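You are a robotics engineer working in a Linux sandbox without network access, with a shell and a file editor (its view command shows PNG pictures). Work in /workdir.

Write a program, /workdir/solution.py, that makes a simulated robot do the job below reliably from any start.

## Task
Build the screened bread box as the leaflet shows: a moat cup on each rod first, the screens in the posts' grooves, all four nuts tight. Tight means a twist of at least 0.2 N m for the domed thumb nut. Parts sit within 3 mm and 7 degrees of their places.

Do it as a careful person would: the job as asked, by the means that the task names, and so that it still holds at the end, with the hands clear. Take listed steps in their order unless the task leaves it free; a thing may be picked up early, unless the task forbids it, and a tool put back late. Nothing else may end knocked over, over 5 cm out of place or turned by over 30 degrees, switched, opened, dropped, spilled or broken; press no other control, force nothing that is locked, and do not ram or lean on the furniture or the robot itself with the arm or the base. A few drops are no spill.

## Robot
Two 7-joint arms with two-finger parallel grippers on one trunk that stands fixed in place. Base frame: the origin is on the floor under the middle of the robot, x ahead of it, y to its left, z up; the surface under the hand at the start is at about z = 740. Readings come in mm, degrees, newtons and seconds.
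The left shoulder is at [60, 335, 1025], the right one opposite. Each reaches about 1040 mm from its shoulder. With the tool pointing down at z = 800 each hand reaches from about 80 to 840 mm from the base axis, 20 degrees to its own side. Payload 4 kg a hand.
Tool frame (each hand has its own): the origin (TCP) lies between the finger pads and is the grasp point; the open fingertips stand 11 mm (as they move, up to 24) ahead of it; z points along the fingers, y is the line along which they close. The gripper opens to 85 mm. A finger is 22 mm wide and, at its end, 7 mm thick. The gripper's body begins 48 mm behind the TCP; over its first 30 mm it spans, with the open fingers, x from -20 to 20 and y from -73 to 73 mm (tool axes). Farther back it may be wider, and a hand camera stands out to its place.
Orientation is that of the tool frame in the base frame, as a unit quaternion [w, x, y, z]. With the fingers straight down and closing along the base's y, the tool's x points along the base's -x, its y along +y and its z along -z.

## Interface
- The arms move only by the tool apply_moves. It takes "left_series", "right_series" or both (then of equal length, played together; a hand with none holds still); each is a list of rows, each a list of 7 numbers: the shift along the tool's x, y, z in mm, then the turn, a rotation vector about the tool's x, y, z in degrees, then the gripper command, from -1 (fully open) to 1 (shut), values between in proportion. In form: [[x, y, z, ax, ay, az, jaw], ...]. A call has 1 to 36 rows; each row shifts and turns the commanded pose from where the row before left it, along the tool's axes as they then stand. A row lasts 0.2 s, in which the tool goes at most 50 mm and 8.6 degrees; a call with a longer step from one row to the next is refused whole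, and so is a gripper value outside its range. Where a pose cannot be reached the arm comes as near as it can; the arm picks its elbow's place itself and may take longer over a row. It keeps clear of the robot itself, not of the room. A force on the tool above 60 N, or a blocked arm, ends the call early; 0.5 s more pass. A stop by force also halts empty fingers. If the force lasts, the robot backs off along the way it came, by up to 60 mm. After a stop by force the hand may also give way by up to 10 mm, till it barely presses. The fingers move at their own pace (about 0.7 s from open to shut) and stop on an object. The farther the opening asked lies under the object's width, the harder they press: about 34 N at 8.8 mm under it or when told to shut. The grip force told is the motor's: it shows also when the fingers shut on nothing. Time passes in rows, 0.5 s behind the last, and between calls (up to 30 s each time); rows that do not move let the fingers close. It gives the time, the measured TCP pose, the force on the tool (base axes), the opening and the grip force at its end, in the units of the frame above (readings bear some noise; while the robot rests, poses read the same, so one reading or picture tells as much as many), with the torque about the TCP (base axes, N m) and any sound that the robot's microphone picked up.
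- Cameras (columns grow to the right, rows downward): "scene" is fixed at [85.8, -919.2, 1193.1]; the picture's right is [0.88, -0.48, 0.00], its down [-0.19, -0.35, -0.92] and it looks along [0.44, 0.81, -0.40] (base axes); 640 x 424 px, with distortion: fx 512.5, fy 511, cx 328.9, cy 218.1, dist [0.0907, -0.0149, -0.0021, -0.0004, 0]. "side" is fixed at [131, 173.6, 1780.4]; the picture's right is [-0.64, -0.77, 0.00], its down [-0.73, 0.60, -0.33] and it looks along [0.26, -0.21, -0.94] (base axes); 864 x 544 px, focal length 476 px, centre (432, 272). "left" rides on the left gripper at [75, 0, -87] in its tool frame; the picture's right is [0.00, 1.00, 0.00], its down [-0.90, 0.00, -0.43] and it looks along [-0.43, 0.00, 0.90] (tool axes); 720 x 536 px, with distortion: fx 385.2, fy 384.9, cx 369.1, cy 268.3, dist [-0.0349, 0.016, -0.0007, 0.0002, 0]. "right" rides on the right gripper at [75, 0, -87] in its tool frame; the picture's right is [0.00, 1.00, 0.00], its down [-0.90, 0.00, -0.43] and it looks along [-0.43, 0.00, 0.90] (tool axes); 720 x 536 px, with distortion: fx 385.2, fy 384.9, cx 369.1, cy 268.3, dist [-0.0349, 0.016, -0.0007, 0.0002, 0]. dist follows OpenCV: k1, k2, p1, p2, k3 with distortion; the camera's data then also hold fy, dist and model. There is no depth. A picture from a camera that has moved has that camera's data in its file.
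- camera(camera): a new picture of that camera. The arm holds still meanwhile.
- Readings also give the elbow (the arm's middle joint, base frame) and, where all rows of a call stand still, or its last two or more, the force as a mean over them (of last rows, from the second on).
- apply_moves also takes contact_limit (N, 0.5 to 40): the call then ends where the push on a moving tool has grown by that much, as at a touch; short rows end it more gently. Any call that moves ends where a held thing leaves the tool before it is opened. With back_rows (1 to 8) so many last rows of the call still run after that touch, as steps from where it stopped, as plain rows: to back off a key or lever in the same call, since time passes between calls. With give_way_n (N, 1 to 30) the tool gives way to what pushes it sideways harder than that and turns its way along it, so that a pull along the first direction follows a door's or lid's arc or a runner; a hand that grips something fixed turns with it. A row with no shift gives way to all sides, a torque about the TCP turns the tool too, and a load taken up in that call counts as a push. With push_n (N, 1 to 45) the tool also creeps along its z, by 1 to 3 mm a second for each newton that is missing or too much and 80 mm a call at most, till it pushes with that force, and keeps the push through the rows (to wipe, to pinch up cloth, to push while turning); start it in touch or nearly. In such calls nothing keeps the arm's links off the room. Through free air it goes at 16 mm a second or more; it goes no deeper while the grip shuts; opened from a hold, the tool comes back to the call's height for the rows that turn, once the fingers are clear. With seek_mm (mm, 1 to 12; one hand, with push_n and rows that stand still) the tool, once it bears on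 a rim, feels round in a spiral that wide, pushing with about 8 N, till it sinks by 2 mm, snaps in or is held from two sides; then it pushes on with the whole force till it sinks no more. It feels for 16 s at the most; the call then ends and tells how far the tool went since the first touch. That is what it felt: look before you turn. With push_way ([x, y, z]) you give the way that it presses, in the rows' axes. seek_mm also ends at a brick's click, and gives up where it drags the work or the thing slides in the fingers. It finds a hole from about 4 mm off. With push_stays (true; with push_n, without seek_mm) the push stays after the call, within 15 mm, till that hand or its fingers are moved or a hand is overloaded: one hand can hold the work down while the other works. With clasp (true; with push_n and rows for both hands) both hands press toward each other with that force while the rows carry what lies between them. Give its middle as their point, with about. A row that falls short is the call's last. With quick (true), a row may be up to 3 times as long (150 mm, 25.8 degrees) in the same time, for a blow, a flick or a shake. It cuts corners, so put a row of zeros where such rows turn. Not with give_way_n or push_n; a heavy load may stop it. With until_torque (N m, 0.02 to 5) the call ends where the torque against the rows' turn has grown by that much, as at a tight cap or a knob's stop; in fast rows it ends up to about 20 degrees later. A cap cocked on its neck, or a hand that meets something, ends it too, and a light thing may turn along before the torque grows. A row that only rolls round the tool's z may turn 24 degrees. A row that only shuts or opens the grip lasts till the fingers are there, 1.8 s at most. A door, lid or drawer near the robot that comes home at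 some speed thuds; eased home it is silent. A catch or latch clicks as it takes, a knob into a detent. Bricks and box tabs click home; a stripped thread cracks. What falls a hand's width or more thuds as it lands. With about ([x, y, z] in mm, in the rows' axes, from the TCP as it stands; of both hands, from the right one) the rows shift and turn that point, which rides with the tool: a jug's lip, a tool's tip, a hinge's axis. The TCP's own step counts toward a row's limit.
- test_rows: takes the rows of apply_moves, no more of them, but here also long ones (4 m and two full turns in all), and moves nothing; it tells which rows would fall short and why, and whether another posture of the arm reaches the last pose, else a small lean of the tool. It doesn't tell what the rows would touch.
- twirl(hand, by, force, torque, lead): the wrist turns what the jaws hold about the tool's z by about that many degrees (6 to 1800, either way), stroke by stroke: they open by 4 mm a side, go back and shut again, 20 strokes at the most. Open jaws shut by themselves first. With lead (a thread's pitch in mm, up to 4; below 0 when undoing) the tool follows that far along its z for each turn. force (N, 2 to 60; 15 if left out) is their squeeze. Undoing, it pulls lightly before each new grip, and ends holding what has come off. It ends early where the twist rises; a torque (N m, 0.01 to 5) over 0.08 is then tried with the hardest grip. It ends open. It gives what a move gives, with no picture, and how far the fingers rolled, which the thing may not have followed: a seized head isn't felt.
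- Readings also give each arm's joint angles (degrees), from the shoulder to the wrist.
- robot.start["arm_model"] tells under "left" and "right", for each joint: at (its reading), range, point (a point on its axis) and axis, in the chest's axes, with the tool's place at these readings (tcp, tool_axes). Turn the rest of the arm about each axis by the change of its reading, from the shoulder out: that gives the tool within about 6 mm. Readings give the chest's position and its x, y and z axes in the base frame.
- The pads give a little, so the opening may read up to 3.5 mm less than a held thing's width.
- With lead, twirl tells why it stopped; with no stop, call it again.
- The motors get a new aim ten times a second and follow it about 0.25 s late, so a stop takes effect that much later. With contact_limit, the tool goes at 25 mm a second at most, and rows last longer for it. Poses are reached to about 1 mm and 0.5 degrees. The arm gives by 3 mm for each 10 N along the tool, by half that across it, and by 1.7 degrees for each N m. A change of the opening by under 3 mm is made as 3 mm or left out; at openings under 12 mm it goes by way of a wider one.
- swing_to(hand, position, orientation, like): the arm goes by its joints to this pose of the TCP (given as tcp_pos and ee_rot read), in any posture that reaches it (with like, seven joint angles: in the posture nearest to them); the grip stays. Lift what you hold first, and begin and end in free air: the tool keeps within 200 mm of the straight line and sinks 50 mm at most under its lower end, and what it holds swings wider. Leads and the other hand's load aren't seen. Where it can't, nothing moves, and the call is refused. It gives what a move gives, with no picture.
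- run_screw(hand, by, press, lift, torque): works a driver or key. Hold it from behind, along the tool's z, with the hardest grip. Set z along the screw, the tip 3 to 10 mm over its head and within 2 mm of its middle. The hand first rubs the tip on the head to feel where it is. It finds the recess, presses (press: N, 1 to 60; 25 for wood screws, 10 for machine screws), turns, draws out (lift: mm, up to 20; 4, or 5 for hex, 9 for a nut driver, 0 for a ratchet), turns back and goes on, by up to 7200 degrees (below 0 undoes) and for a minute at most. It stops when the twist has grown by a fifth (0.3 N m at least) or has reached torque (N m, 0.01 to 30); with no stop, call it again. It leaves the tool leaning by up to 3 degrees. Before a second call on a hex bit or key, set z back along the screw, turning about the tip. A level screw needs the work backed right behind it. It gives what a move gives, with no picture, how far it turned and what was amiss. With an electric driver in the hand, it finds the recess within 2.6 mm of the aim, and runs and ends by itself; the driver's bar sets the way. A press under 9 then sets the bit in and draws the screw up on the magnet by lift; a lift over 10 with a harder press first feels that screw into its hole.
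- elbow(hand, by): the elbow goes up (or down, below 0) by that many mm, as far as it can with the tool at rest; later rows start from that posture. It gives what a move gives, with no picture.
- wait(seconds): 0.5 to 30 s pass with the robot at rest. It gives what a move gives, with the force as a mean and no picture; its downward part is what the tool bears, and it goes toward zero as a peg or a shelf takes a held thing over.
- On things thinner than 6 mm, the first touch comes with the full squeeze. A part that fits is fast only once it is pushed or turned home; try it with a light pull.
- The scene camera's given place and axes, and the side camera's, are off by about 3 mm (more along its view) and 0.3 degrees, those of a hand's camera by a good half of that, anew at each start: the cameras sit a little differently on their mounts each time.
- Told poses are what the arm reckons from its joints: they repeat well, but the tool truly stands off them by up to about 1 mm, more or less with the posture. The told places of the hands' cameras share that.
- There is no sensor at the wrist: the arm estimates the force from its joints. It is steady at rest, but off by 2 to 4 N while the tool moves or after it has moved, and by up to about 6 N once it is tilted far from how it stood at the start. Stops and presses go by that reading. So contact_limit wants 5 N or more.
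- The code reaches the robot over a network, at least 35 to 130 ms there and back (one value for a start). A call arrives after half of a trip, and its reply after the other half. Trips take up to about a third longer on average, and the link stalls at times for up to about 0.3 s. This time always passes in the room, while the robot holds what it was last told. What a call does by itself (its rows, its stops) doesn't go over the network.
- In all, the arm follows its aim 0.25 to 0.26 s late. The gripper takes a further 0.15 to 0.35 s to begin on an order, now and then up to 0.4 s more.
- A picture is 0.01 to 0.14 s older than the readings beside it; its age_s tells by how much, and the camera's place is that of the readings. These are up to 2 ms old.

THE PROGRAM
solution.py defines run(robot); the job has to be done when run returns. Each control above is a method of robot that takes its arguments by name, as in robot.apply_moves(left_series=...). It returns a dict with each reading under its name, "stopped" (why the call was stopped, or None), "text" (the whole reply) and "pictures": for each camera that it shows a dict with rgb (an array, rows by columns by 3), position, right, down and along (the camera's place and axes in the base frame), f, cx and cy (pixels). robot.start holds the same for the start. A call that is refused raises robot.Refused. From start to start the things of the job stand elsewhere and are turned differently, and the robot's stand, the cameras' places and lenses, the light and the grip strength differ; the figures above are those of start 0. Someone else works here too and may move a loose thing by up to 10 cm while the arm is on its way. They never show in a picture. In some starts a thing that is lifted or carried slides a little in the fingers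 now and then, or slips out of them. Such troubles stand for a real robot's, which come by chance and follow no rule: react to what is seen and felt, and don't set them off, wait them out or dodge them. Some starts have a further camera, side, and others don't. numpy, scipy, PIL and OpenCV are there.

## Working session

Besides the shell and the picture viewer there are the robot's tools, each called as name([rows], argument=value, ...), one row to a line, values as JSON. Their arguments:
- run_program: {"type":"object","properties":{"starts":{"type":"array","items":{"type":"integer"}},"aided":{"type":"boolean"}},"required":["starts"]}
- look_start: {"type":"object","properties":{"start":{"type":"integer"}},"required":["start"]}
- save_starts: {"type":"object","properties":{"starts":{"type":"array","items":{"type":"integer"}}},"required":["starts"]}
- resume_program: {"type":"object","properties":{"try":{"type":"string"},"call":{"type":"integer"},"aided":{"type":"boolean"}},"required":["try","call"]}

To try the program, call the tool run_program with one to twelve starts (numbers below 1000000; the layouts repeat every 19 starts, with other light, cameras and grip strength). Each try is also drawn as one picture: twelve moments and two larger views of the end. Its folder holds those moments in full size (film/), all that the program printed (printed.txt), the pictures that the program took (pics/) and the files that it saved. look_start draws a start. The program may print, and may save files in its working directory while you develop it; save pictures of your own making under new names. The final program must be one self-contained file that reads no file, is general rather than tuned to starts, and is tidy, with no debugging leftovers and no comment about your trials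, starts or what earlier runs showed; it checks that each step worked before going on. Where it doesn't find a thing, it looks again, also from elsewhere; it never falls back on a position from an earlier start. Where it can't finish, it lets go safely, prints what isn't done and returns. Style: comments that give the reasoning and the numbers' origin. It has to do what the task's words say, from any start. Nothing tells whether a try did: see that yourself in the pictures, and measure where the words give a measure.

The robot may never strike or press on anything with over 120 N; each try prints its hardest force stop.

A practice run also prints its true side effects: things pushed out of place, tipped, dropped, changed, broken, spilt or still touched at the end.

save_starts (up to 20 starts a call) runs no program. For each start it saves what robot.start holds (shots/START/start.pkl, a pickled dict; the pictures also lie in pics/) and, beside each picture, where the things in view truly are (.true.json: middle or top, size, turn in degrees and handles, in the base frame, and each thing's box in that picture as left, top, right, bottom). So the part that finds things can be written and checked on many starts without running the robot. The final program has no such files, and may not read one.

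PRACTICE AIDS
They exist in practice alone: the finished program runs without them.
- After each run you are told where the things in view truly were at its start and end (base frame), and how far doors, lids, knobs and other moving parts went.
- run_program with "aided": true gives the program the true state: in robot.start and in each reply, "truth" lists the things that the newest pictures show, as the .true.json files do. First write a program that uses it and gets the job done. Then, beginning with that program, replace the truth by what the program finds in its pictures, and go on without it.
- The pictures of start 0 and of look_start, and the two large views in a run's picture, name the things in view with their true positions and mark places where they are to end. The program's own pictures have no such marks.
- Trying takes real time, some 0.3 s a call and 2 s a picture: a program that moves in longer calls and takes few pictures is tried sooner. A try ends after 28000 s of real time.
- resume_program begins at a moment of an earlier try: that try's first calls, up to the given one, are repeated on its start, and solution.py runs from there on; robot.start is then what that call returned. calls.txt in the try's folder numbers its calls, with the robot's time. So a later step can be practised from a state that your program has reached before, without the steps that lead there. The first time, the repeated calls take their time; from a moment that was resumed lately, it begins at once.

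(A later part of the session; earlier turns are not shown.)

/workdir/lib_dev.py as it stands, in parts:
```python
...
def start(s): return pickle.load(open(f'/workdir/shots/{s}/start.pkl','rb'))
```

View /workdir/v1.png

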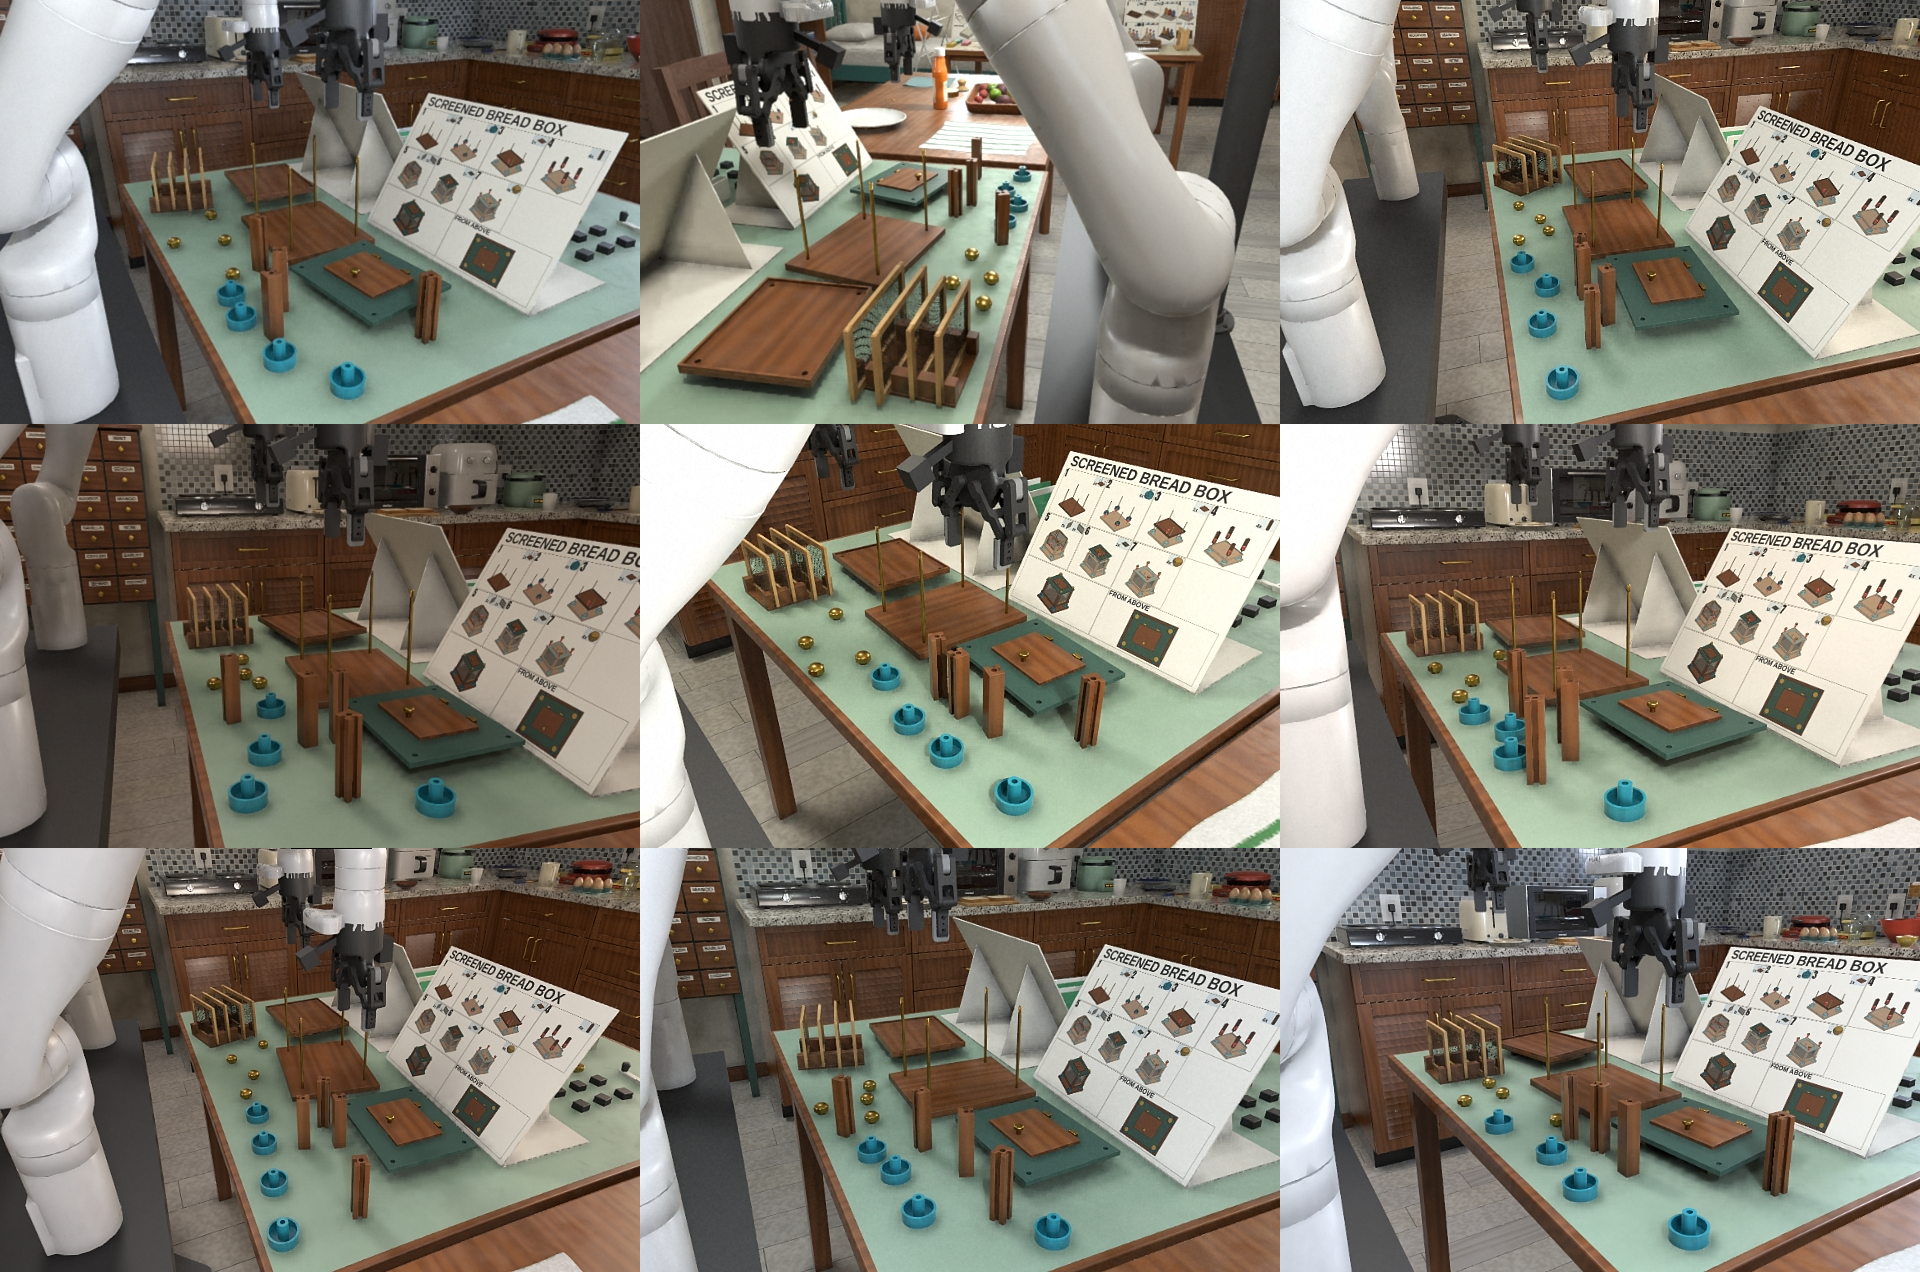

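View /workdir/v2.png

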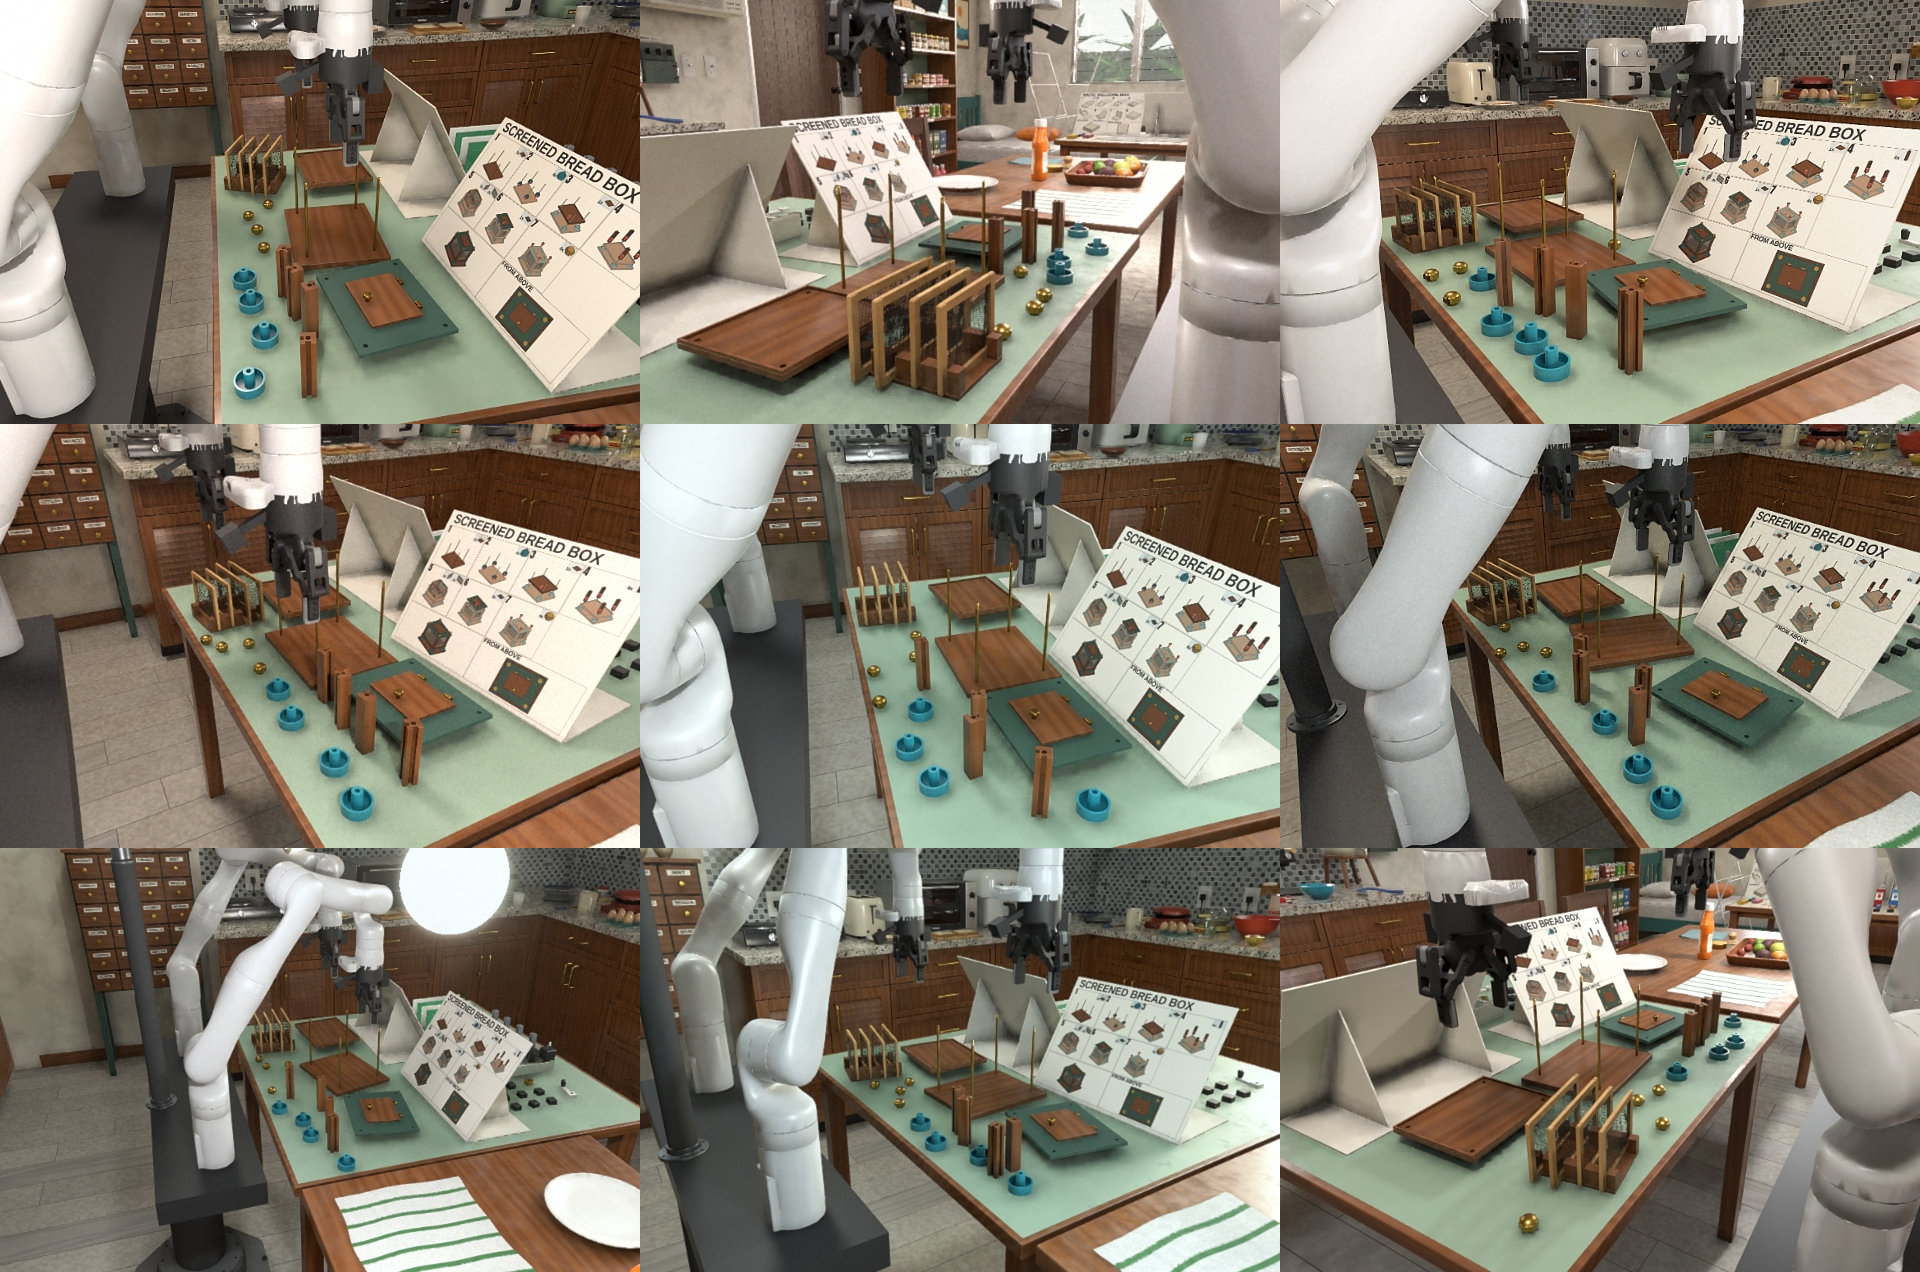

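```bash
cd /workdir; grep -E -- "---|plinth|roof|floor" truths.txt | cut -c1-90; 
```

```text
--- 0 ['scene', 'right', 'left', 'side'] [518.6, 163.0, 983.9] [464.2, -283.2, 1050.8] [0.
    bread box plinth [510.0, -40.0, 831.0] [236.0, 196.0, 181.0] -90.0 
    green roof board [501.0, -295.0, 769.0] [211.0, 171.0, 14.0] -81.0 
    rimmed floor board [541.0, 231.0, 768.0] [211.0, 171.0, 13.0] -94.0 
--- 1 ['scene', 'right', 'left', 'side'] [535.7, 89.7, 1020.1] [556.8, -464.4, 995.7] [-0.
    bread box plinth [503.0, -88.0, 831.0] [236.0, 196.0, 181.0] -100.0 
    green roof board [528.0, -383.0, 769.0] [211.0, 171.0, 14.0] -104.0 
    rimmed floor board [516.0, 186.0, 768.0] [211.0, 171.0, 13.0] -88.0 
--- 2 ['scene', 'right', 'left', 'side'] [419.8, 187.0, 1071.4] [513.3, -178.2, 1040.7] [-
    bread box plinth [536.0, -7.0, 831.0] [236.0, 196.0, 181.0] -91.0 
    green roof board [555.0, -268.0, 769.0] [211.0, 171.0, 14.0] -93.0 
    rimmed floor board [578.0, 238.0, 768.0] [211.0, 171.0, 13.0] -87.0 
--- 3 ['scene', 'right', 'left', 'side'] [453.0, 78.2, 1054.6] [482.7, -251.1, 1028.2] [-0
    bread box plinth [571.0, -56.0, 831.0] [236.0, 196.0, 181.0] -91.0 
    green roof board [590.0, -305.0, 769.0] [211.0, 171.0, 14.0] -86.0 
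    rimmed floor board [579.0, 235.0, 768.0] [211.0, 171.0, 13.0] -79.0 
--- 4 ['scene', 'right', 'left', 'side'] [513.4, 179.5, 984.0] [470.5, -272.8, 1004.0] [-0
    bread box plinth [616.0, 0.0, 831.0] [236.0, 196.0, 181.0] 178.0 
    green roof board [621.0, -239.0, 769.0] [211.0, 171.0, 14.0] -95.0 
    rimmed floor board [644.0, 240.0, 768.0] [211.0, 171.0, 13.0] -93.0 
--- 5 ['scene', 'right', 'left', 'side'] [488.5, 237.1, 1054.2] [520.1, -156.2, 1029.2] [0
    bread box plinth [481.0, 4.0, 831.0] [236.0, 196.0, 181.0] -88.0 
    green roof board [509.0, -278.0, 769.0] [211.0, 171.0, 14.0] -85.0 
    rimmed floor board [520.0, 293.0, 768.0] [211.0, 171.0, 13.0] -93.0 
--- 6 ['scene', 'right', 'left', 'side'] [537.4, 80.5, 1012.7] [504.1, -284.1, 986.0] [-0.
    bread box plinth [549.0, -41.0, 831.0] [236.0, 196.0, 181.0] -99.0 
    green roof board [589.0, -325.0, 769.0] [211.0, 171.0, 14.0] -92.0 
    rimmed floor board [604.0, 227.0, 768.0] [211.0, 171.0, 13.0] -87.0 
--- 7 ['scene', 'right', 'left', 'side'] [491.5, 232.0, 1039.7] [441.0, -129.7, 1091.6] [0
    bread box plinth [571.0, 53.0, 831.0] [236.0, 196.0, 181.0] 179.0 
    green roof board [584.0, -201.0, 769.0] [211.0, 171.0, 14.0] -87.0 
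    rimmed floor board [574.0, 319.0, 768.0] [211.0, 171.0, 13.0] -92.0 
--- 8 ['scene', 'right', 'left', 'side'] [476.6, 259.8, 1084.0] [495.3, -224.5, 984.0] [-0
    bread box plinth [605.0, 60.0, 831.0] [236.0, 196.0, 181.0] -88.0 
    green roof board [597.0, -220.0, 769.0] [211.0, 171.0, 14.0] -83.0 
    rimmed floor board [636.0, 353.0, 768.0] [211.0, 171.0, 13.0] -78.0 
--- 9 ['scene', 'right', 'left', 'side'] [506.2, 197.1, 1040.7] [498.3, -216.6, 1038.1] [0
    bread box plinth [532.0, -6.0, 831.0] [236.0, 196.0, 181.0] -92.0 
    green roof board [560.0, -270.0, 769.0] [211.0, 171.0, 14.0] -82.0 
    rimmed floor board [594.0, 305.0, 768.0] [211.0, 171.0, 13.0] -87.0 
--- 10 ['scene', 'right', 'left', 'side'] [492.8, 228.5, 1068.7] [447.1, -106.9, 1050.2] [
    bread box plinth [532.0, 83.0, 831.0] [236.0, 196.0, 181.0] -179.0 
    green roof board [547.0, -191.0, 769.0] [211.0, 171.0, 14.0] -88.0 
    rimmed floor board [568.0, 313.0, 768.0] [211.0, 171.0, 13.0] -93.0 
--- 11 ['scene', 'right', 'left', 'side'] [495.0, 224.1, 1032.5] [555.9, -300.5, 984.5] [0
    bread box plinth [475.0, 10.0, 831.0] [236.0, 196.0, 181.0] -90.0 
    green roof board [511.0, -253.0, 769.0] [211.0, 171.0, 14.0] -98.0 
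    rimmed floor board [534.0, 267.0, 768.0] [211.0, 171.0, 13.0] -88.0 
--- 12 ['scene', 'right', 'left', 'side'] [503.4, 207.2, 989.8] [486.4, -243.0, 990.6] [0.
    bread box plinth [662.0, -1.0, 831.0] [236.0, 196.0, 181.0] -90.0 
    green roof board [694.0, -249.0, 769.0] [211.0, 171.0, 14.0] -89.0 
    rimmed floor board [718.0, 251.0, 768.0] [211.0, 171.0, 13.0] -92.0 
--- 13 ['scene', 'right', 'left', 'side'] [439.2, 136.5, 1085.0] [478.6, -258.1, 1043.9] [
    bread box plinth [546.0, 1.0, 831.0] [236.0, 196.0, 181.0] -88.0 
    green roof board [556.0, -250.0, 769.0] [211.0, 171.0, 14.0] -86.0 
    rimmed floor board [588.0, 294.0, 768.0] [211.0, 171.0, 13.0] -83.0 
--- 14 ['scene', 'right', 'left', 'side'] [508.2, 192.9, 991.5] [494.6, -225.7, 1015.5] [0
    bread box plinth [556.0, -53.0, 831.0] [236.0, 196.0, 181.0] 166.0 
    green roof board [566.0, -349.0, 769.0] [211.0, 171.0, 14.0] -77.0 
    rimmed floor board [555.0, 203.0, 768.0] [211.0, 171.0, 13.0] -91.0 
--- 15 ['scene', 'right', 'left', 'side'] [515.3, 173.8, 1040.1] [515.6, -173.6, 1014.9] [
    bread box plinth [510.0, 10.0, 831.0] [236.0, 196.0, 181.0] -76.0 
    green roof board [517.0, -281.0, 769.0] [211.0, 171.0, 14.0] -99.0 
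    rimmed floor board [542.0, 303.0, 768.0] [211.0, 171.0, 13.0] -84.0 
--- 16 ['scene', 'right', 'left', 'side'] [526.7, 134.5, 1011.0] [497.7, -395.4, 1092.1] [
    bread box plinth [600.0, -98.0, 831.0] [236.0, 196.0, 181.0] 2.0 
    green roof board [609.0, -372.0, 769.0] [211.0, 171.0, 14.0] -103.0 
    rimmed floor board [633.0, 162.0, 768.0] [211.0, 171.0, 13.0] -95.0 
--- 17 ['scene', 'right', 'left', 'side'] [549.2, 351.8, 997.5] [444.7, -119.2, 1078.8] [-
    bread box plinth [601.0, 2.0, 831.0] [236.0, 196.0, 181.0] -86.0 
    green roof board [606.0, -270.0, 769.0] [211.0, 171.0, 14.0] -100.0 
    rimmed floor board [646.0, 287.0, 768.0] [211.0, 171.0, 13.0] -88.0 
--- 18 ['scene', 'right', 'left', 'side'] [445.6, 113.9, 1050.7] [453.3, -300.1, 1070.4] [
    bread box plinth [434.0, -51.0, 831.0] [236.0, 196.0, 181.0] -91.0 
    green roof board [501.0, -318.0, 769.0] [211.0, 171.0, 14.0] -81.0 
    rimmed floor board [540.0, 225.0, 768.0] [211.0, 171.0, 13.0] -104.0 
```

```bash
cd /workdir; cat > base.py <<'E'
import numpy as np, cv2
from scipy.spatial.transform import Rotation as Rot

def quat_R(q): return Rot.from_quat([q[1],q[2],q[3],q[0]]).as_matrix()
def R_quat(R):
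    q=Rot.from_matrix(R).as_quat(); return [q[3],q[0],q[1],q[2]]
DOWN=np.diag([-1.,1.,-1.])
def Rz(a): return Rot.from_euler('z',a,degrees=True).as_matrix()
def Ry(a): return Rot.from_euler('y',a,degrees=True).as_matrix()
def Rx(a): return Rot.from_euler('x',a,degrees=True).as_matrix()
def down(yaw=0,pitch=0): return Rz(yaw)@Ry(-pitch)@DOWN
CAM=np.array([75.,0,-87]); ALONG=np.array([-0.4309,0,0.9024])
class Bot:
    def __init__(s,robot):
        s.r=robot; s.last=robot.start; s.jaw={'left':-1,'right':-1}
    def pose(s,h): return np.array(s.last[h+'_tcp_pos'],float),quat_R(s.last[h+'_ee_rot'])
    def rows(s,h,p,R,jaw,step=45,ang=8):
        p0,R0=s.pose(h); p=np.array(p,float)
        rv=Rot.from_matrix(R0.T@R).as_rotvec(degrees=True)
        n=int(max(1,np.ceil(np.linalg.norm(p-p0)/step),np.ceil(np.linalg.norm(rv)/ang)))
        out=[];Rc=R0
        for i in range(n):
            out.append([*(Rc.T@(p-p0)/n),*(rv/n),jaw]); Rc=Rc@Rot.from_rotvec(rv/n,degrees=True).as_matrix()
        return [[float(x) for x in r] for r in out]
    def go(s,h,p,R=None,jaw=None,step=45,ang=8,**kw):
        if R is None: R=s.pose(h)[1]
        if jaw is not None: s.jaw[h]=jaw
        rows=s.rows(h,p,R,s.jaw[h],step,ang)
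        for i in range(0,len(rows),36):
            s.last=s.r.apply_moves(**{h+'_series':rows[i:i+36]},**kw)
            if s.last['stopped']: print('STOP',s.last['stopped']); break
        q,Q=s.pose(h)
        print(h,np.round(p,1),'err',np.round(q-p,1),np.round(Rot.from_matrix(Q@R.T).as_rotvec(degrees=True),2),'F',s.last[h+'_force'],'w',s.last[h+'_width'],'J',s.last[h+'_joint angles'],'t',s.last['clock'])
        return s.last
    def look(s,h,target,dist,yaw=0,pitch=0):
        R=down(yaw,pitch)
        p=np.array(target,float)-R@(CAM+ALONG*dist)
        s.go(h,p,R)
        return s.r.camera(camera=h)
E
cat base.py > solution.py; cat >> solution.py <<'E'
def run(robot):
    b=Bot(robot)
    print(robot.start.get('truth'))
    r=b.go('right',[480,-283,1050])
    print(r['text']); print(r.keys(), r['pictures'].keys())
    b.look('right',[700,-280,860],330,0,30)
    b.look('right',[720,-190,900],210,0,30)
    b.look('right',[720,-280,900],210,0,30)
    b.look('right',[720,-370,900],210,0,30)
    b.look('right',[690,-370,840],230,0,20)
    b.look('right',[690,-280,840],230,0,20)
    b.look('right',[690,-190,840],260,0,10)
    r=robot.camera(camera='right'); print(r['text'], r.keys())
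E
```

```text
(no output)
```

run_program(starts=[0], aided=true)

```text
start 0: the program ran to its end; ended at 12 s after 16 calls; force stops 0; side effects: none; picture: runs/002_start0/film.png
truly, at the start (base frame, mm): bread box plinth middle [510.0, -40.0, 831.0], turned -90.0 degrees; rimmed floor board middle [541.0, 231.0, 768.0], turned -94.0 degrees; green roof board middle [501.0, -295.0, 769.0], turned -81.0 degrees; moat cup middle [293.0, -211.0, 756.0], turned -91.0 degrees; grooved post middle [371.0, -141.0, 792.0], turned -62.0 degrees; moat cup middle [285.0, -281.0, 756.0], turned -95.0 degrees; grooved post middle [354.0, -276.0, 792.0], turned 65.0 degrees; moat cup middle [300.0, -391.0, 756.0], turned -90.0 degrees; grooved post middle [315.0, -335.0, 792.0], turned 7.0 degrees; moat cup middle [355.0, -477.0, 756.0], turned 70.0 degrees; grooved post middle [504.0, -446.0, 792.0], turned -178.0 degrees; long fly screen middle [383.0, 245.0, 798.0], turned -105.0 degrees; long fly screen middle [350.0, 254.0, 798.0], turned -105.0 degrees; short fly screen middle [317.0, 263.0, 798.0], turned -105.0 degrees; short fly screen middle [284.0, 271.0, 798.0], turned -105.0 degrees; domed thumb nut middle [348.0, -10.0, 750.0], turned -51.0 degrees
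truly, at the end (base frame, mm): bread box plinth middle [510.0, -40.0, 831.0], turned -90.0 degrees; rimmed floor board middle [541.0, 231.0, 768.0], turned -94.0 degrees; green roof board middle [501.0, -295.0, 769.0], turned -81.0 degrees; moat cup middle [293.0, -211.0, 756.0], turned -91.0 degrees; grooved post middle [371.0, -141.0, 792.0], turned -62.0 degrees; moat cup middle [285.0, -281.0, 756.0], turned -95.0 degrees; grooved post middle [354.0, -276.0, 792.0], turned 65.0 degrees; moat cup middle [300.0, -391.0, 756.0], turned -90.0 degrees; grooved post middle [315.0, -335.0, 792.0], turned 7.0 degrees; moat cup middle [355.0, -477.0, 756.0], turned 70.0 degrees; grooved post middle [504.0, -446.0, 792.0], turned -178.0 degrees; long fly screen middle [383.0, 245.0, 798.0], turned -105.0 degrees; long fly screen middle [350.0, 254.0, 798.0], turned -105.0 degrees; short fly screen middle [317.0, 263.0, 798.0], turned -105.0 degrees; short fly screen middle [284.0, 271.0, 798.0], turned -105.0 degrees; domed thumb nut middle [348.0, -10.0, 750.0], turned -51.0 degrees
6.0, 25.0, 20.0], 'yaw': -51.0, 'tilt': 0, 'foot_top_z': [740.0, 760.0]}]
right [ 480 -283 1050] err [-0.1 -0.6  0.5] [0. 0. 0.] F [-0.7, -0.8, 0.4] w 85.1 J [-38.9, 37.0, -81.0, 85.2, 36.5, 88.5, 139.0] t 0.8
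clock: 0.8
left_tcp_pos: [518.6, 163.0, 983.8]
left_ee_rot: [0.0, 0.0, 1.0, 0.0]
left_force: [-0.2, 0.0, -0.3]
left_ft_torque: [-0.02, -0.07, 0.02]
left_width: 85.1
left_grasp_force: 0.1
left_joint angles: [-3.6, 32.5, -39.3, 81.5, 20.9, 73.2, 142.7]
left_elbow: [281.9, 351.2, 1381.8]
right_tcp_pos: [479.9, -283.6, 1050.5]
right_ee_rot: [0.0, 0.0, 1.0, 0.0]
right_force: [-0.7, -0.8, 0.4]
right_ft_torque: [-0.09, -0.03, 0.05]
right_width: 85.1
right_grasp_force: 0.0
right_joint angles: [-38.9, 37.0, -81.0, 85.2, 36.5, 88.5, 139.0]
right_elbow: [245.9, -494.0, 1365.0]
right joints allow a turn about the tool's z of: [350.0, -60.0]
chest position: [0.1, 0.1, 1024.8]
chest axes: [[1.0, 0.0, 0.0], [0.0, 1.0, 0.0], [0.0, 0.0, 1.0]]
dict_keys(['stopped', 'text', 'clock', 'left_tcp_pos', 'left_ee_rot', 'left_force', 'left_ft_torque', 'left_width', 'left_grasp_force', 'left_joint angles', 'left_elbow', 'right_tcp_pos', 'right_ee_rot', 'right_force', 'right_ft_torque', 'right_width', 'right_grasp_force', 'right_joint angles', 'right_elbow', "right joints allow a turn about the tool's z of", 'chest position', 'chest axes', 'truth', 'pictures']) dict_keys([])
right [ 536.4 -280.  1009. ] err [-0.5  0.1 -0.6] [ 0.14 -0.02 -0.08] F [-0.7, -1.0, -0.4] w 85.1 J [-49.7, 27.4, -80.7, 112.3, 57.7, 46.6, 121.2] t 2.2
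right [ 655.3 -190.   981. ] err [ 0.9  0.  -0.3] [-0.22 -0.02 -0.06] F [-1.2, -3.3, -1.5] w 85.1 J [-18.7, 41.7, -63.4, 91.0, 67.1, 55.6, 115.8] t 3.8
right [ 655.3 -280.   981. ] err [0.2 0.9 0.6] [-0.22 -0.13 -0.06] F [0.3, -1.9, -1.1] w 85.1 J [-32.9, 41.2, -67.3, 94.8, 65.8, 51.6, 124.6] t 5.8
right [ 655.3 -370.   981. ] err [ 0.2 -0.5 -1.1] [0.33 0.09 0.09] F [-0.2, -1.4, -0.4] w 85.1 J [-45.9, 43.1, -70.3, 94.9, 63.0, 48.9, 136.8] t 7.2
right [ 626.1 -370.   945. ] err [-0.3 -0.4  0.2] [-0.02 -0.15  0.11] F [0.5, -0.8, -1.0] w 85.1 J [-43.5, 46.0, -69.3, 92.6, 57.8, 57.1, 140.8] t 9.0
right [ 626.1 -280.   945. ] err [ 0.1 -0.3 -0.6] [-0.11  0.08 -0.02] F [0.1, -1.3, -2.2] w 85.1 J [-31.3, 45.0, -66.9, 92.1, 58.9, 58.7, 129.9] t 10.4
right [ 627.9 -190.   979. ] err [ 0.2 -0.3 -0.1] [ 0.12  0.24 -0.1 ] F [-1.3, -0.2, 0.0] w 85.1 J [-14.6, 48.4, -65.2, 71.8, 50.0, 77.9, 133.5] t 11.7
taken dict_keys(['stopped', 'text', 'taken', 'truth', 'pictures'])
```

```bash
cd /workdir; ls -R runs/002_start0; cat runs/002_start0/calls.txt
```

```text
runs/002_start0:
calls.txt
film
film.png
pics
printed.txt
solution.py

runs/002_start0/film:
00_0s.png
01_0s.png
02_6s.png
03_6s.png
04_6s.png
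05_6s.png
06_12s.png
07_12s.png
08_12s.png
09_12s.png
10_12s.png
11_12s.png

runs/002_start0/pics:
000_left.json
000_left.png
000_right.json
000_right.png
000_scene.json
000_scene.png
000_side.json
000_side.png
003_right.json
003_right.png
005_right.json
005_right.png
008_right.json
008_right.png
010_right.json
010_right.png
012_right.json
012_right.png
014_right.json
014_right.png
017_right.json
017_right.png
018_right.json
018_right.png
1 0.8 s apply_moves
2 2.2 s apply_moves
3 2.2 s camera
4 3.8 s apply_moves
5 3.8 s camera
6 5.8 s apply_moves
7 5.8 s camera
8 7.2 s apply_moves
9 7.2 s camera
10 9.0 s apply_moves
11 9.0 s camera
12 10.4 s apply_moves
13 10.5 s camera
14 11.7 s apply_moves
15 11.9 s camera
16 12.0 s camera
```

View /workdir/runs/002_start0/film.png

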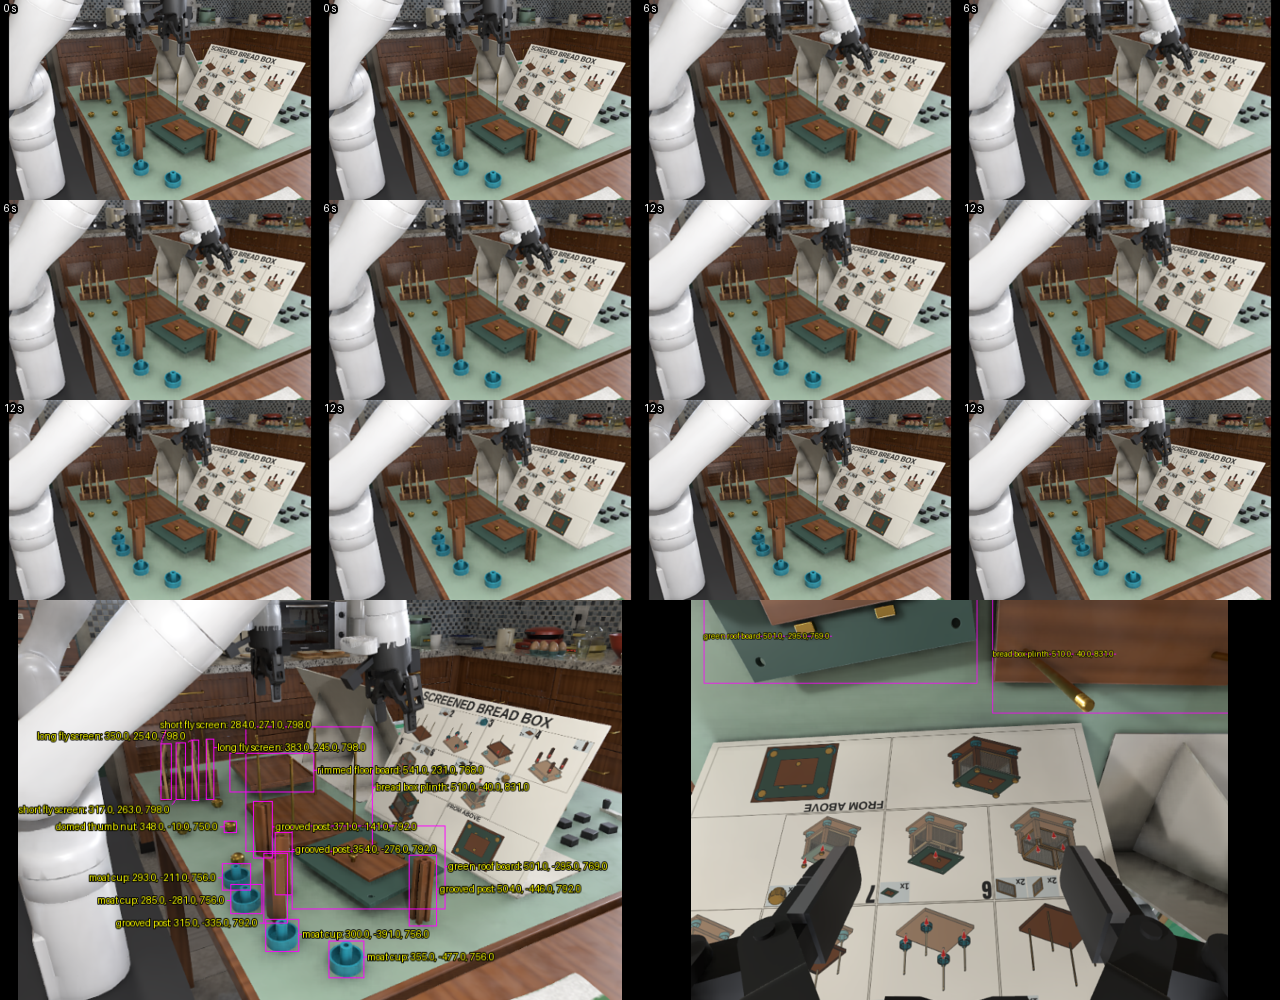

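```bash
cd /workdir; python3 -c "
import cv2,numpy as np
ims=[cv2.imread(f'runs/002_start0/pics/{s:03d}_right.png')[::-1,::-1] for s in (5,10,12,14)]
ims=[cv2.resize(i,None,fx=1.4,fy=1.4,interpolation=cv2.INTER_CUBIC) for i in ims]
cv2.imwrite('v1.png',np.vstack([np.hstack(ims[:2]),np.hstack(ims[2:])]))
"
```

```text
(no output)
```

View /workdir/v1.png

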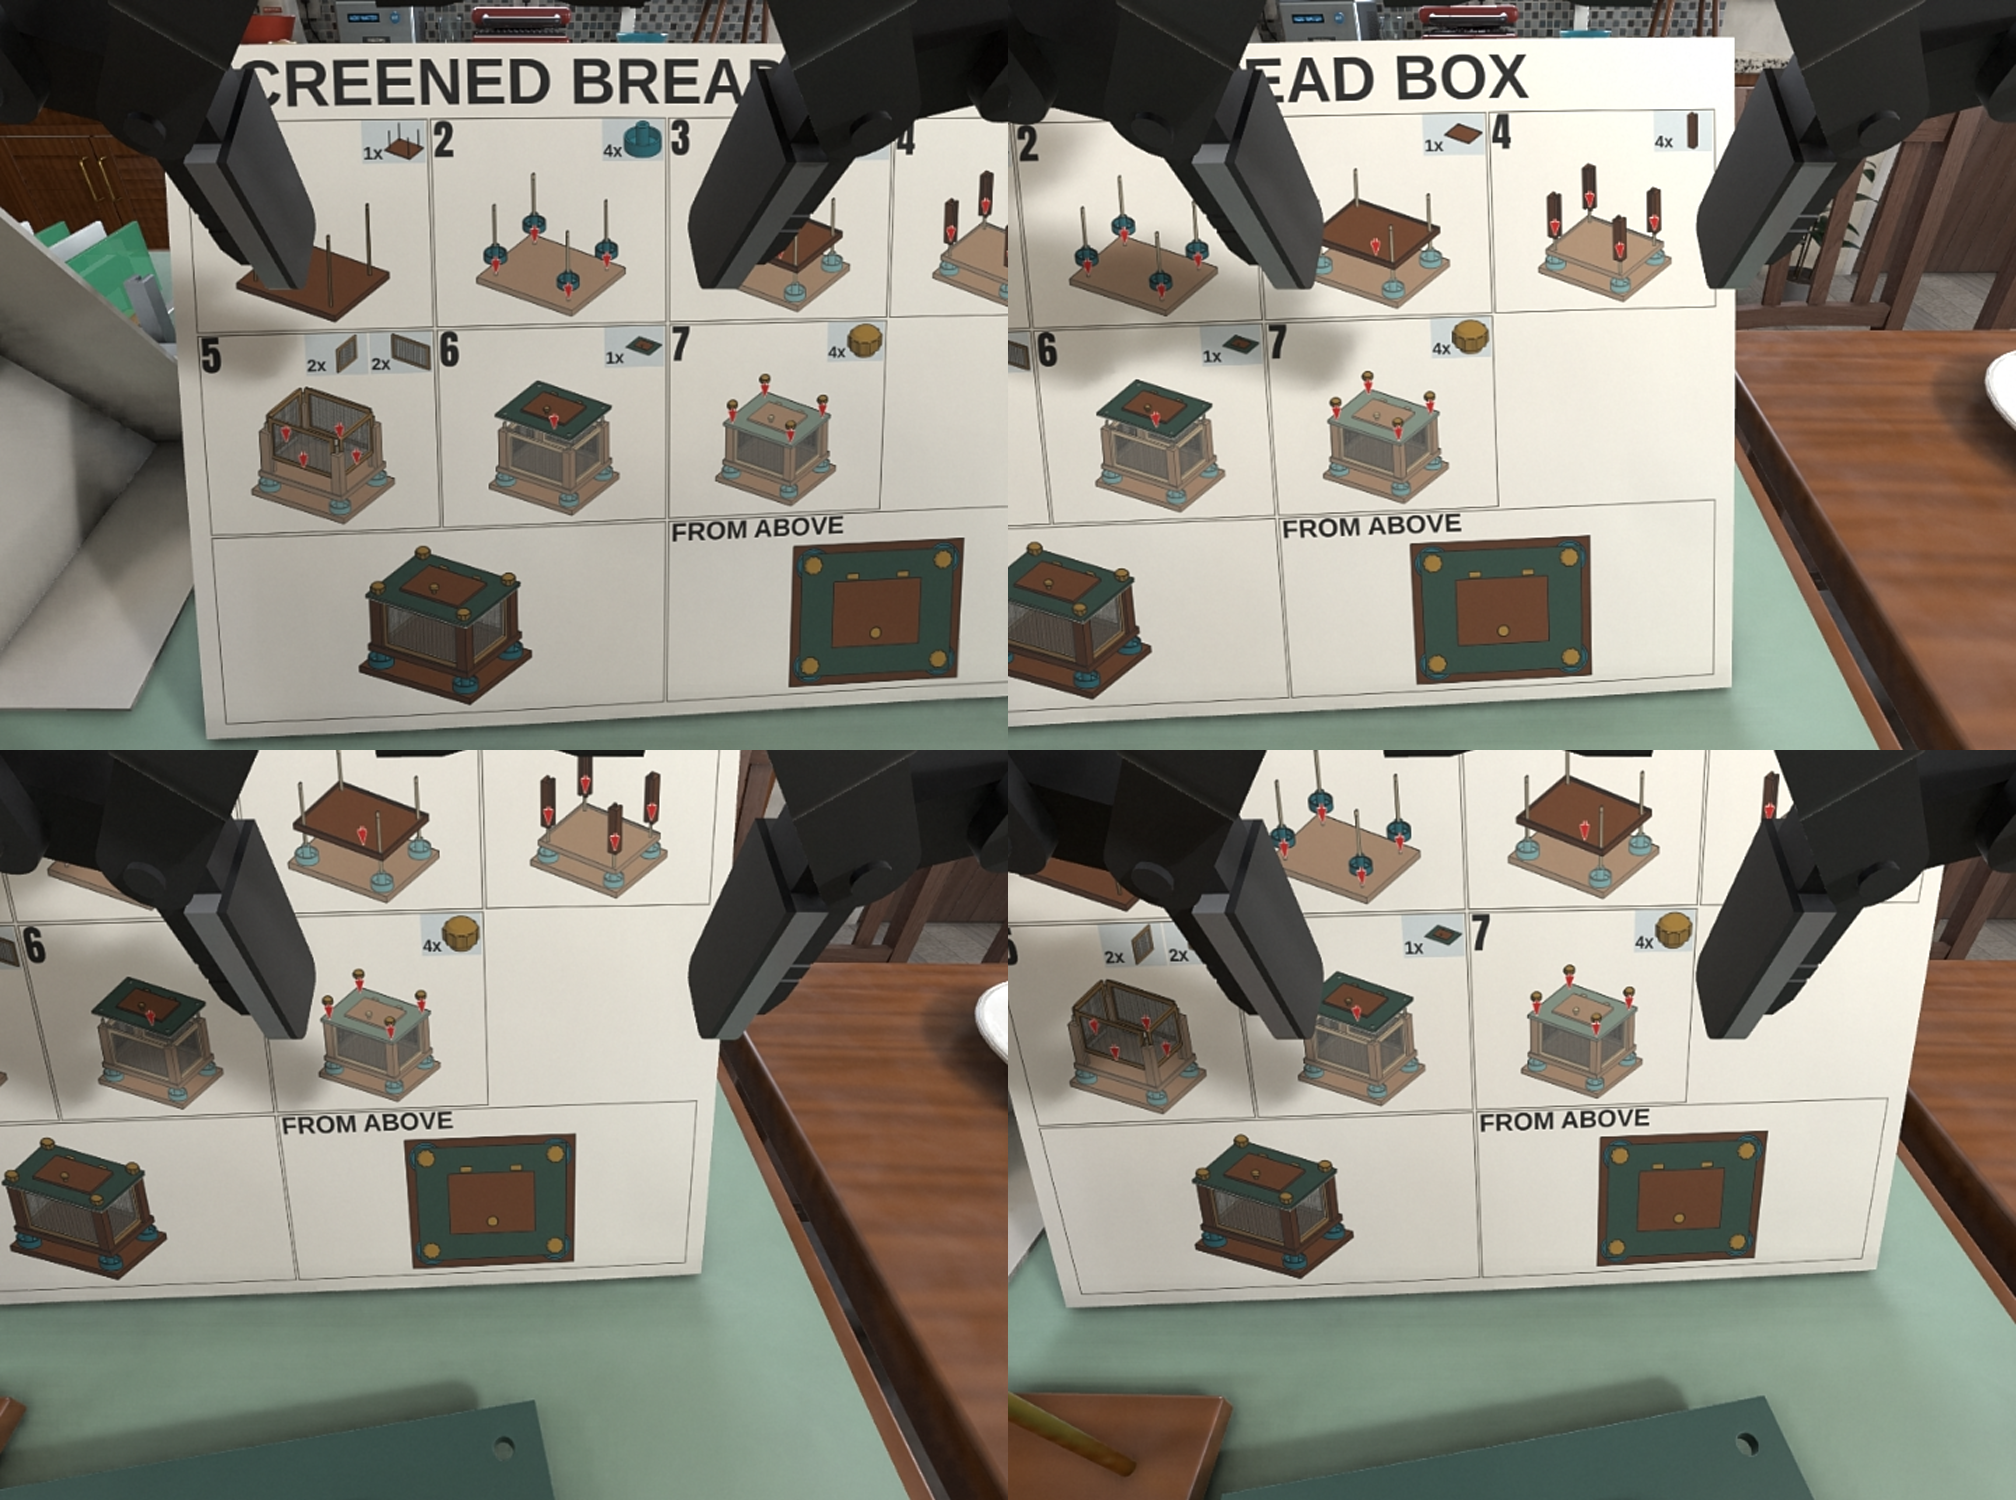

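```bash
cd /workdir; cat base.py > solution.py; cat >> solution.py <<'E'
def run(robot):
    b=Bot(robot)
    b.go('left',[450,300,1050])
    b.look('right',[355,-477,760],150,0,-25)
    b.look('right',[355,-477,760],150,0,10)
    b.go('right',[400,-400,1000],down())
    b.look('right',[354,-276,845],140,0,-25)
    b.look('right',[354,-276,845],140,0,0)
    b.look('right',[501,-295,770],250,0,-25)
    b.look('right',[501,-295,770],250,0,0)
    b.go('right',[400,-300,1050],down())
    b.look('right',[440,-130,920],140,0,0)
    b.look('right',[440,-130,920],140,0,25)
    b.look('right',[510,-40,850],330,0,-25)
    b.go('right',[400,-300,1050],down())
    b.go('left',[300,100,1050])
    b.look('left',[348,-10,750],140,0,-25)
    b.look('left',[348,-10,750],140,0,0)
    b.go('left',[300,100,1050],down())
    b.look('left',[330,260,850],220,0,-25)
    b.look('left',[330,260,820],250,0,10)
    b.look('left',[330,260,820],250,80,15)
    b.go('left',[450,260,1050],down())
    b.look('left',[541,231,770],250,0,-25)
    b.look('left',[541,231,770],250,-90,20)
    b.look('left',[541,330,770],170,-90,35)
E
```

```text
(no output)
```

run_program(starts=[0])

```text
start 0: the program ran to its end; ended at 48 s after 41 calls; force stops 0; side effects: none; picture: runs/003_start0/film.png
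truly, at the start (base frame, mm): bread box plinth middle [510.0, -40.0, 831.0], turned -90.0 degrees; rimmed floor board middle [541.0, 231.0, 768.0], turned -94.0 degrees; green roof board middle [501.0, -295.0, 769.0], turned -81.0 degrees; moat cup middle [293.0, -211.0, 756.0], turned -91.0 degrees; grooved post middle [371.0, -141.0, 792.0], turned -62.0 degrees; moat cup middle [285.0, -281.0, 756.0], turned -95.0 degrees; grooved post middle [354.0, -276.0, 792.0], turned 65.0 degrees; moat cup middle [300.0, -391.0, 756.0], turned -90.0 degrees; grooved post middle [315.0, -335.0, 792.0], turned 7.0 degrees; moat cup middle [355.0, -477.0, 756.0], turned 70.0 degrees; grooved post middle [504.0, -446.0, 792.0], turned -178.0 degrees; long fly screen middle [383.0, 245.0, 798.0], turned -105.0 degrees; long fly screen middle [350.0, 254.0, 798.0], turned -105.0 degrees; short fly screen middle [317.0, 263.0, 798.0], turned -105.0 degrees; short fly screen middle [284.0, 271.0, 798.0], turned -105.0 degrees; domed thumb nut middle [348.0, -10.0, 750.0], turned -51.0 degrees
truly, at the end (base frame, mm): bread box plinth middle [510.0, -40.0, 831.0], turned -90.0 degrees; rimmed floor board middle [541.0, 231.0, 768.0], turned -94.0 degrees; green roof board middle [501.0, -295.0, 769.0], turned -81.0 degrees; moat cup middle [293.0, -211.0, 756.0], turned -91.0 degrees; grooved post middle [371.0, -141.0, 792.0], turned -62.0 degrees; moat cup middle [285.0, -281.0, 756.0], turned -95.0 degrees; grooved post middle [354.0, -276.0, 792.0], turned 65.0 degrees; moat cup middle [300.0, -391.0, 756.0], turned -90.0 degrees; grooved post middle [315.0, -335.0, 792.0], turned 7.0 degrees; moat cup middle [355.0, -477.0, 756.0], turned 70.0 degrees; grooved post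 middle [504.0, -446.0, 792.0], turned -178.0 degrees; long fly screen middle [383.0, 245.0, 798.0], turned -105.0 degrees; long fly screen middle [350.0, 254.0, 798.0], turned -105.0 degrees; short fly screen middle [317.0, 263.0, 798.0], turned -105.0 degrees; short fly screen middle [284.0, 271.0, 798.0], turned -105.0 degrees; domed thumb nut middle [348.0, -10.0, 750.0], turned -51.0 degrees
295.   908.6] err [-0.4 -0.3 -0.9] [-0.23 -0.34 -0.23] F [-0.8, -2.2, -0.3] w 85.1 J [-39.3, 44.8, -74.0, 104.4, 47.1, 68.5, 129.7] t 15.0
right [ 400 -300 1050] err [ 1.2 -1.   1.1] [0.23 0.23 0.23] F [0.3, -1.9, -0.9] w 85.1 J [-55.6, 31.3, -92.9, 98.3, 31.1, 84.5, 139.0] t 16.4
right [ 454.7 -130.   959.3] err [-0.1 -0.8 -0.1] [0.   0.11 0.11] F [-1.5, 0.6, 0.5] w 85.1 J [-14.0, 41.2, -70.7, 92.9, 40.0, 75.2, 116.9] t 18.7
right [ 436.7 -130.   961.9] err [ 0.4  0.1 -0.1] [-0.15 -0.18 -0.39] F [-0.8, -1.0, -1.7] w 85.1 J [-12.8, 23.1, -67.9, 117.4, 56.7, 51.2, 92.7] t 20.2
right [ 538.2  -40.  1069.4] err [-13.4 -11.3 -13.4] [-0.02 -6.11 -0.11] F [-0.4, 0.9, -0.1] w 85.1 J [15.9, 54.3, -47.1, 30.1, 24.6, 117.5, 137.2] t 22.8
right [ 400 -300 1050] err [ 2.2  0.4 -0.7] [ 0.   -0.11  0.34] F [0.8, 0.5, -1.4] w 85.1 J [-45.8, 12.4, -60.9, 98.8, 11.2, 75.3, 162.8] t 25.7
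left [ 300  100 1050] err [ 0.4  0.  -0.3] [0.11 0.   0.  ] F [0.8, -0.6, -0.6] w 85.1 J [-3.8, 8.6, -53.9, 100.3, 7.3, 74.7, 128.3] t 27.7
left [377.9 -10.  779.4] err [ 0.4 -0.5  1. ] [-0.02 -0.18 -0.11] F [1.3, -0.3, 1.6] w 85.1 J [15.9, 61.0, -41.9, 79.8, 19.9, 68.1, 123.7] t 30.4
left [362.7 -10.  789.3] err [ 0.2 -0.1 -1.2] [0.   0.23 0.23] F [0.7, -1.6, 0.2] w 85.1 J [27.3, 44.6, -32.3, 102.7, 33.4, 42.7, 102.4] t 32.6
left [ 300  100 1050] err [-0.6  0.9  0.3] [-0.46 -0.46  0.23] F [0.4, -0.4, 0.3] w 85.1 J [-0.3, 6.8, -48.5, 101.0, 5.3, 73.9, 130.4] t 34.7
left [359.2 260.  959.4] err [0.2 0.2 0.6] [ 0.29  0.29 -0.3 ] F [1.3, -1.1, 1.6] w 85.1 J [-16.5, 29.5, -38.3, 97.3, 9.1, 83.3, 155.5] t 36.5
left [273.7 260.  950.8] err [-0.3  0.4  0.1] [-0.02  0.02  0.23] F [0.2, -0.9, 0.4] w 85.1 J [-25.5, -14.2, -37.2, 135.6, -9.1, 46.2, 173.9] t 38.2
left [318.3 193.5 945.4] err [ 0.  -0.7 -0.1] [ 0.27  0.1  -0.3 ] F [0.6, 0.5, -0.2] w 85.1 J [-82.4, -37.4, -89.7, 115.6, -24.5, 66.1, 103.2] t 40.8
left [ 450  260 1050] err [-0.8  0.5  0.7] [-0.11 -0.11  0.  ] F [0.2, -0.7, 0.5] w 85.1 J [-167.6, -12.4, -172.6, 91.6, -1.7, 76.0, 175.2] t 44.4
left [569.9 231.  909.4] err [ 0.3  0.  -0.6] [0.   0.41 0.  ] F [1.2, 0.6, 1.6] w 85.1 J [-171.7, -55.2, -175.3, 48.9, -6.1, 101.3, 175.4] t 46.0
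left [541.  309.2 889. ] err [ 29.5 -78.3  19.1] [35.31 35.34 85.  ] F [0.9, -0.1, 2.3] w 85.1 J [-171.7, -55.1, -175.2, 49.1, -6.1, 101.1, 175.4] t 46.8
left [541.  366.7 825.4] err [  28.7 -136.9   82.7] [46.59 46.29 81.23] F [1.5, 0.0, 1.7] w 85.1 J [-171.4, -54.4, -175.0, 50.3, -6.1, 99.9, 175.3] t 47.7
```

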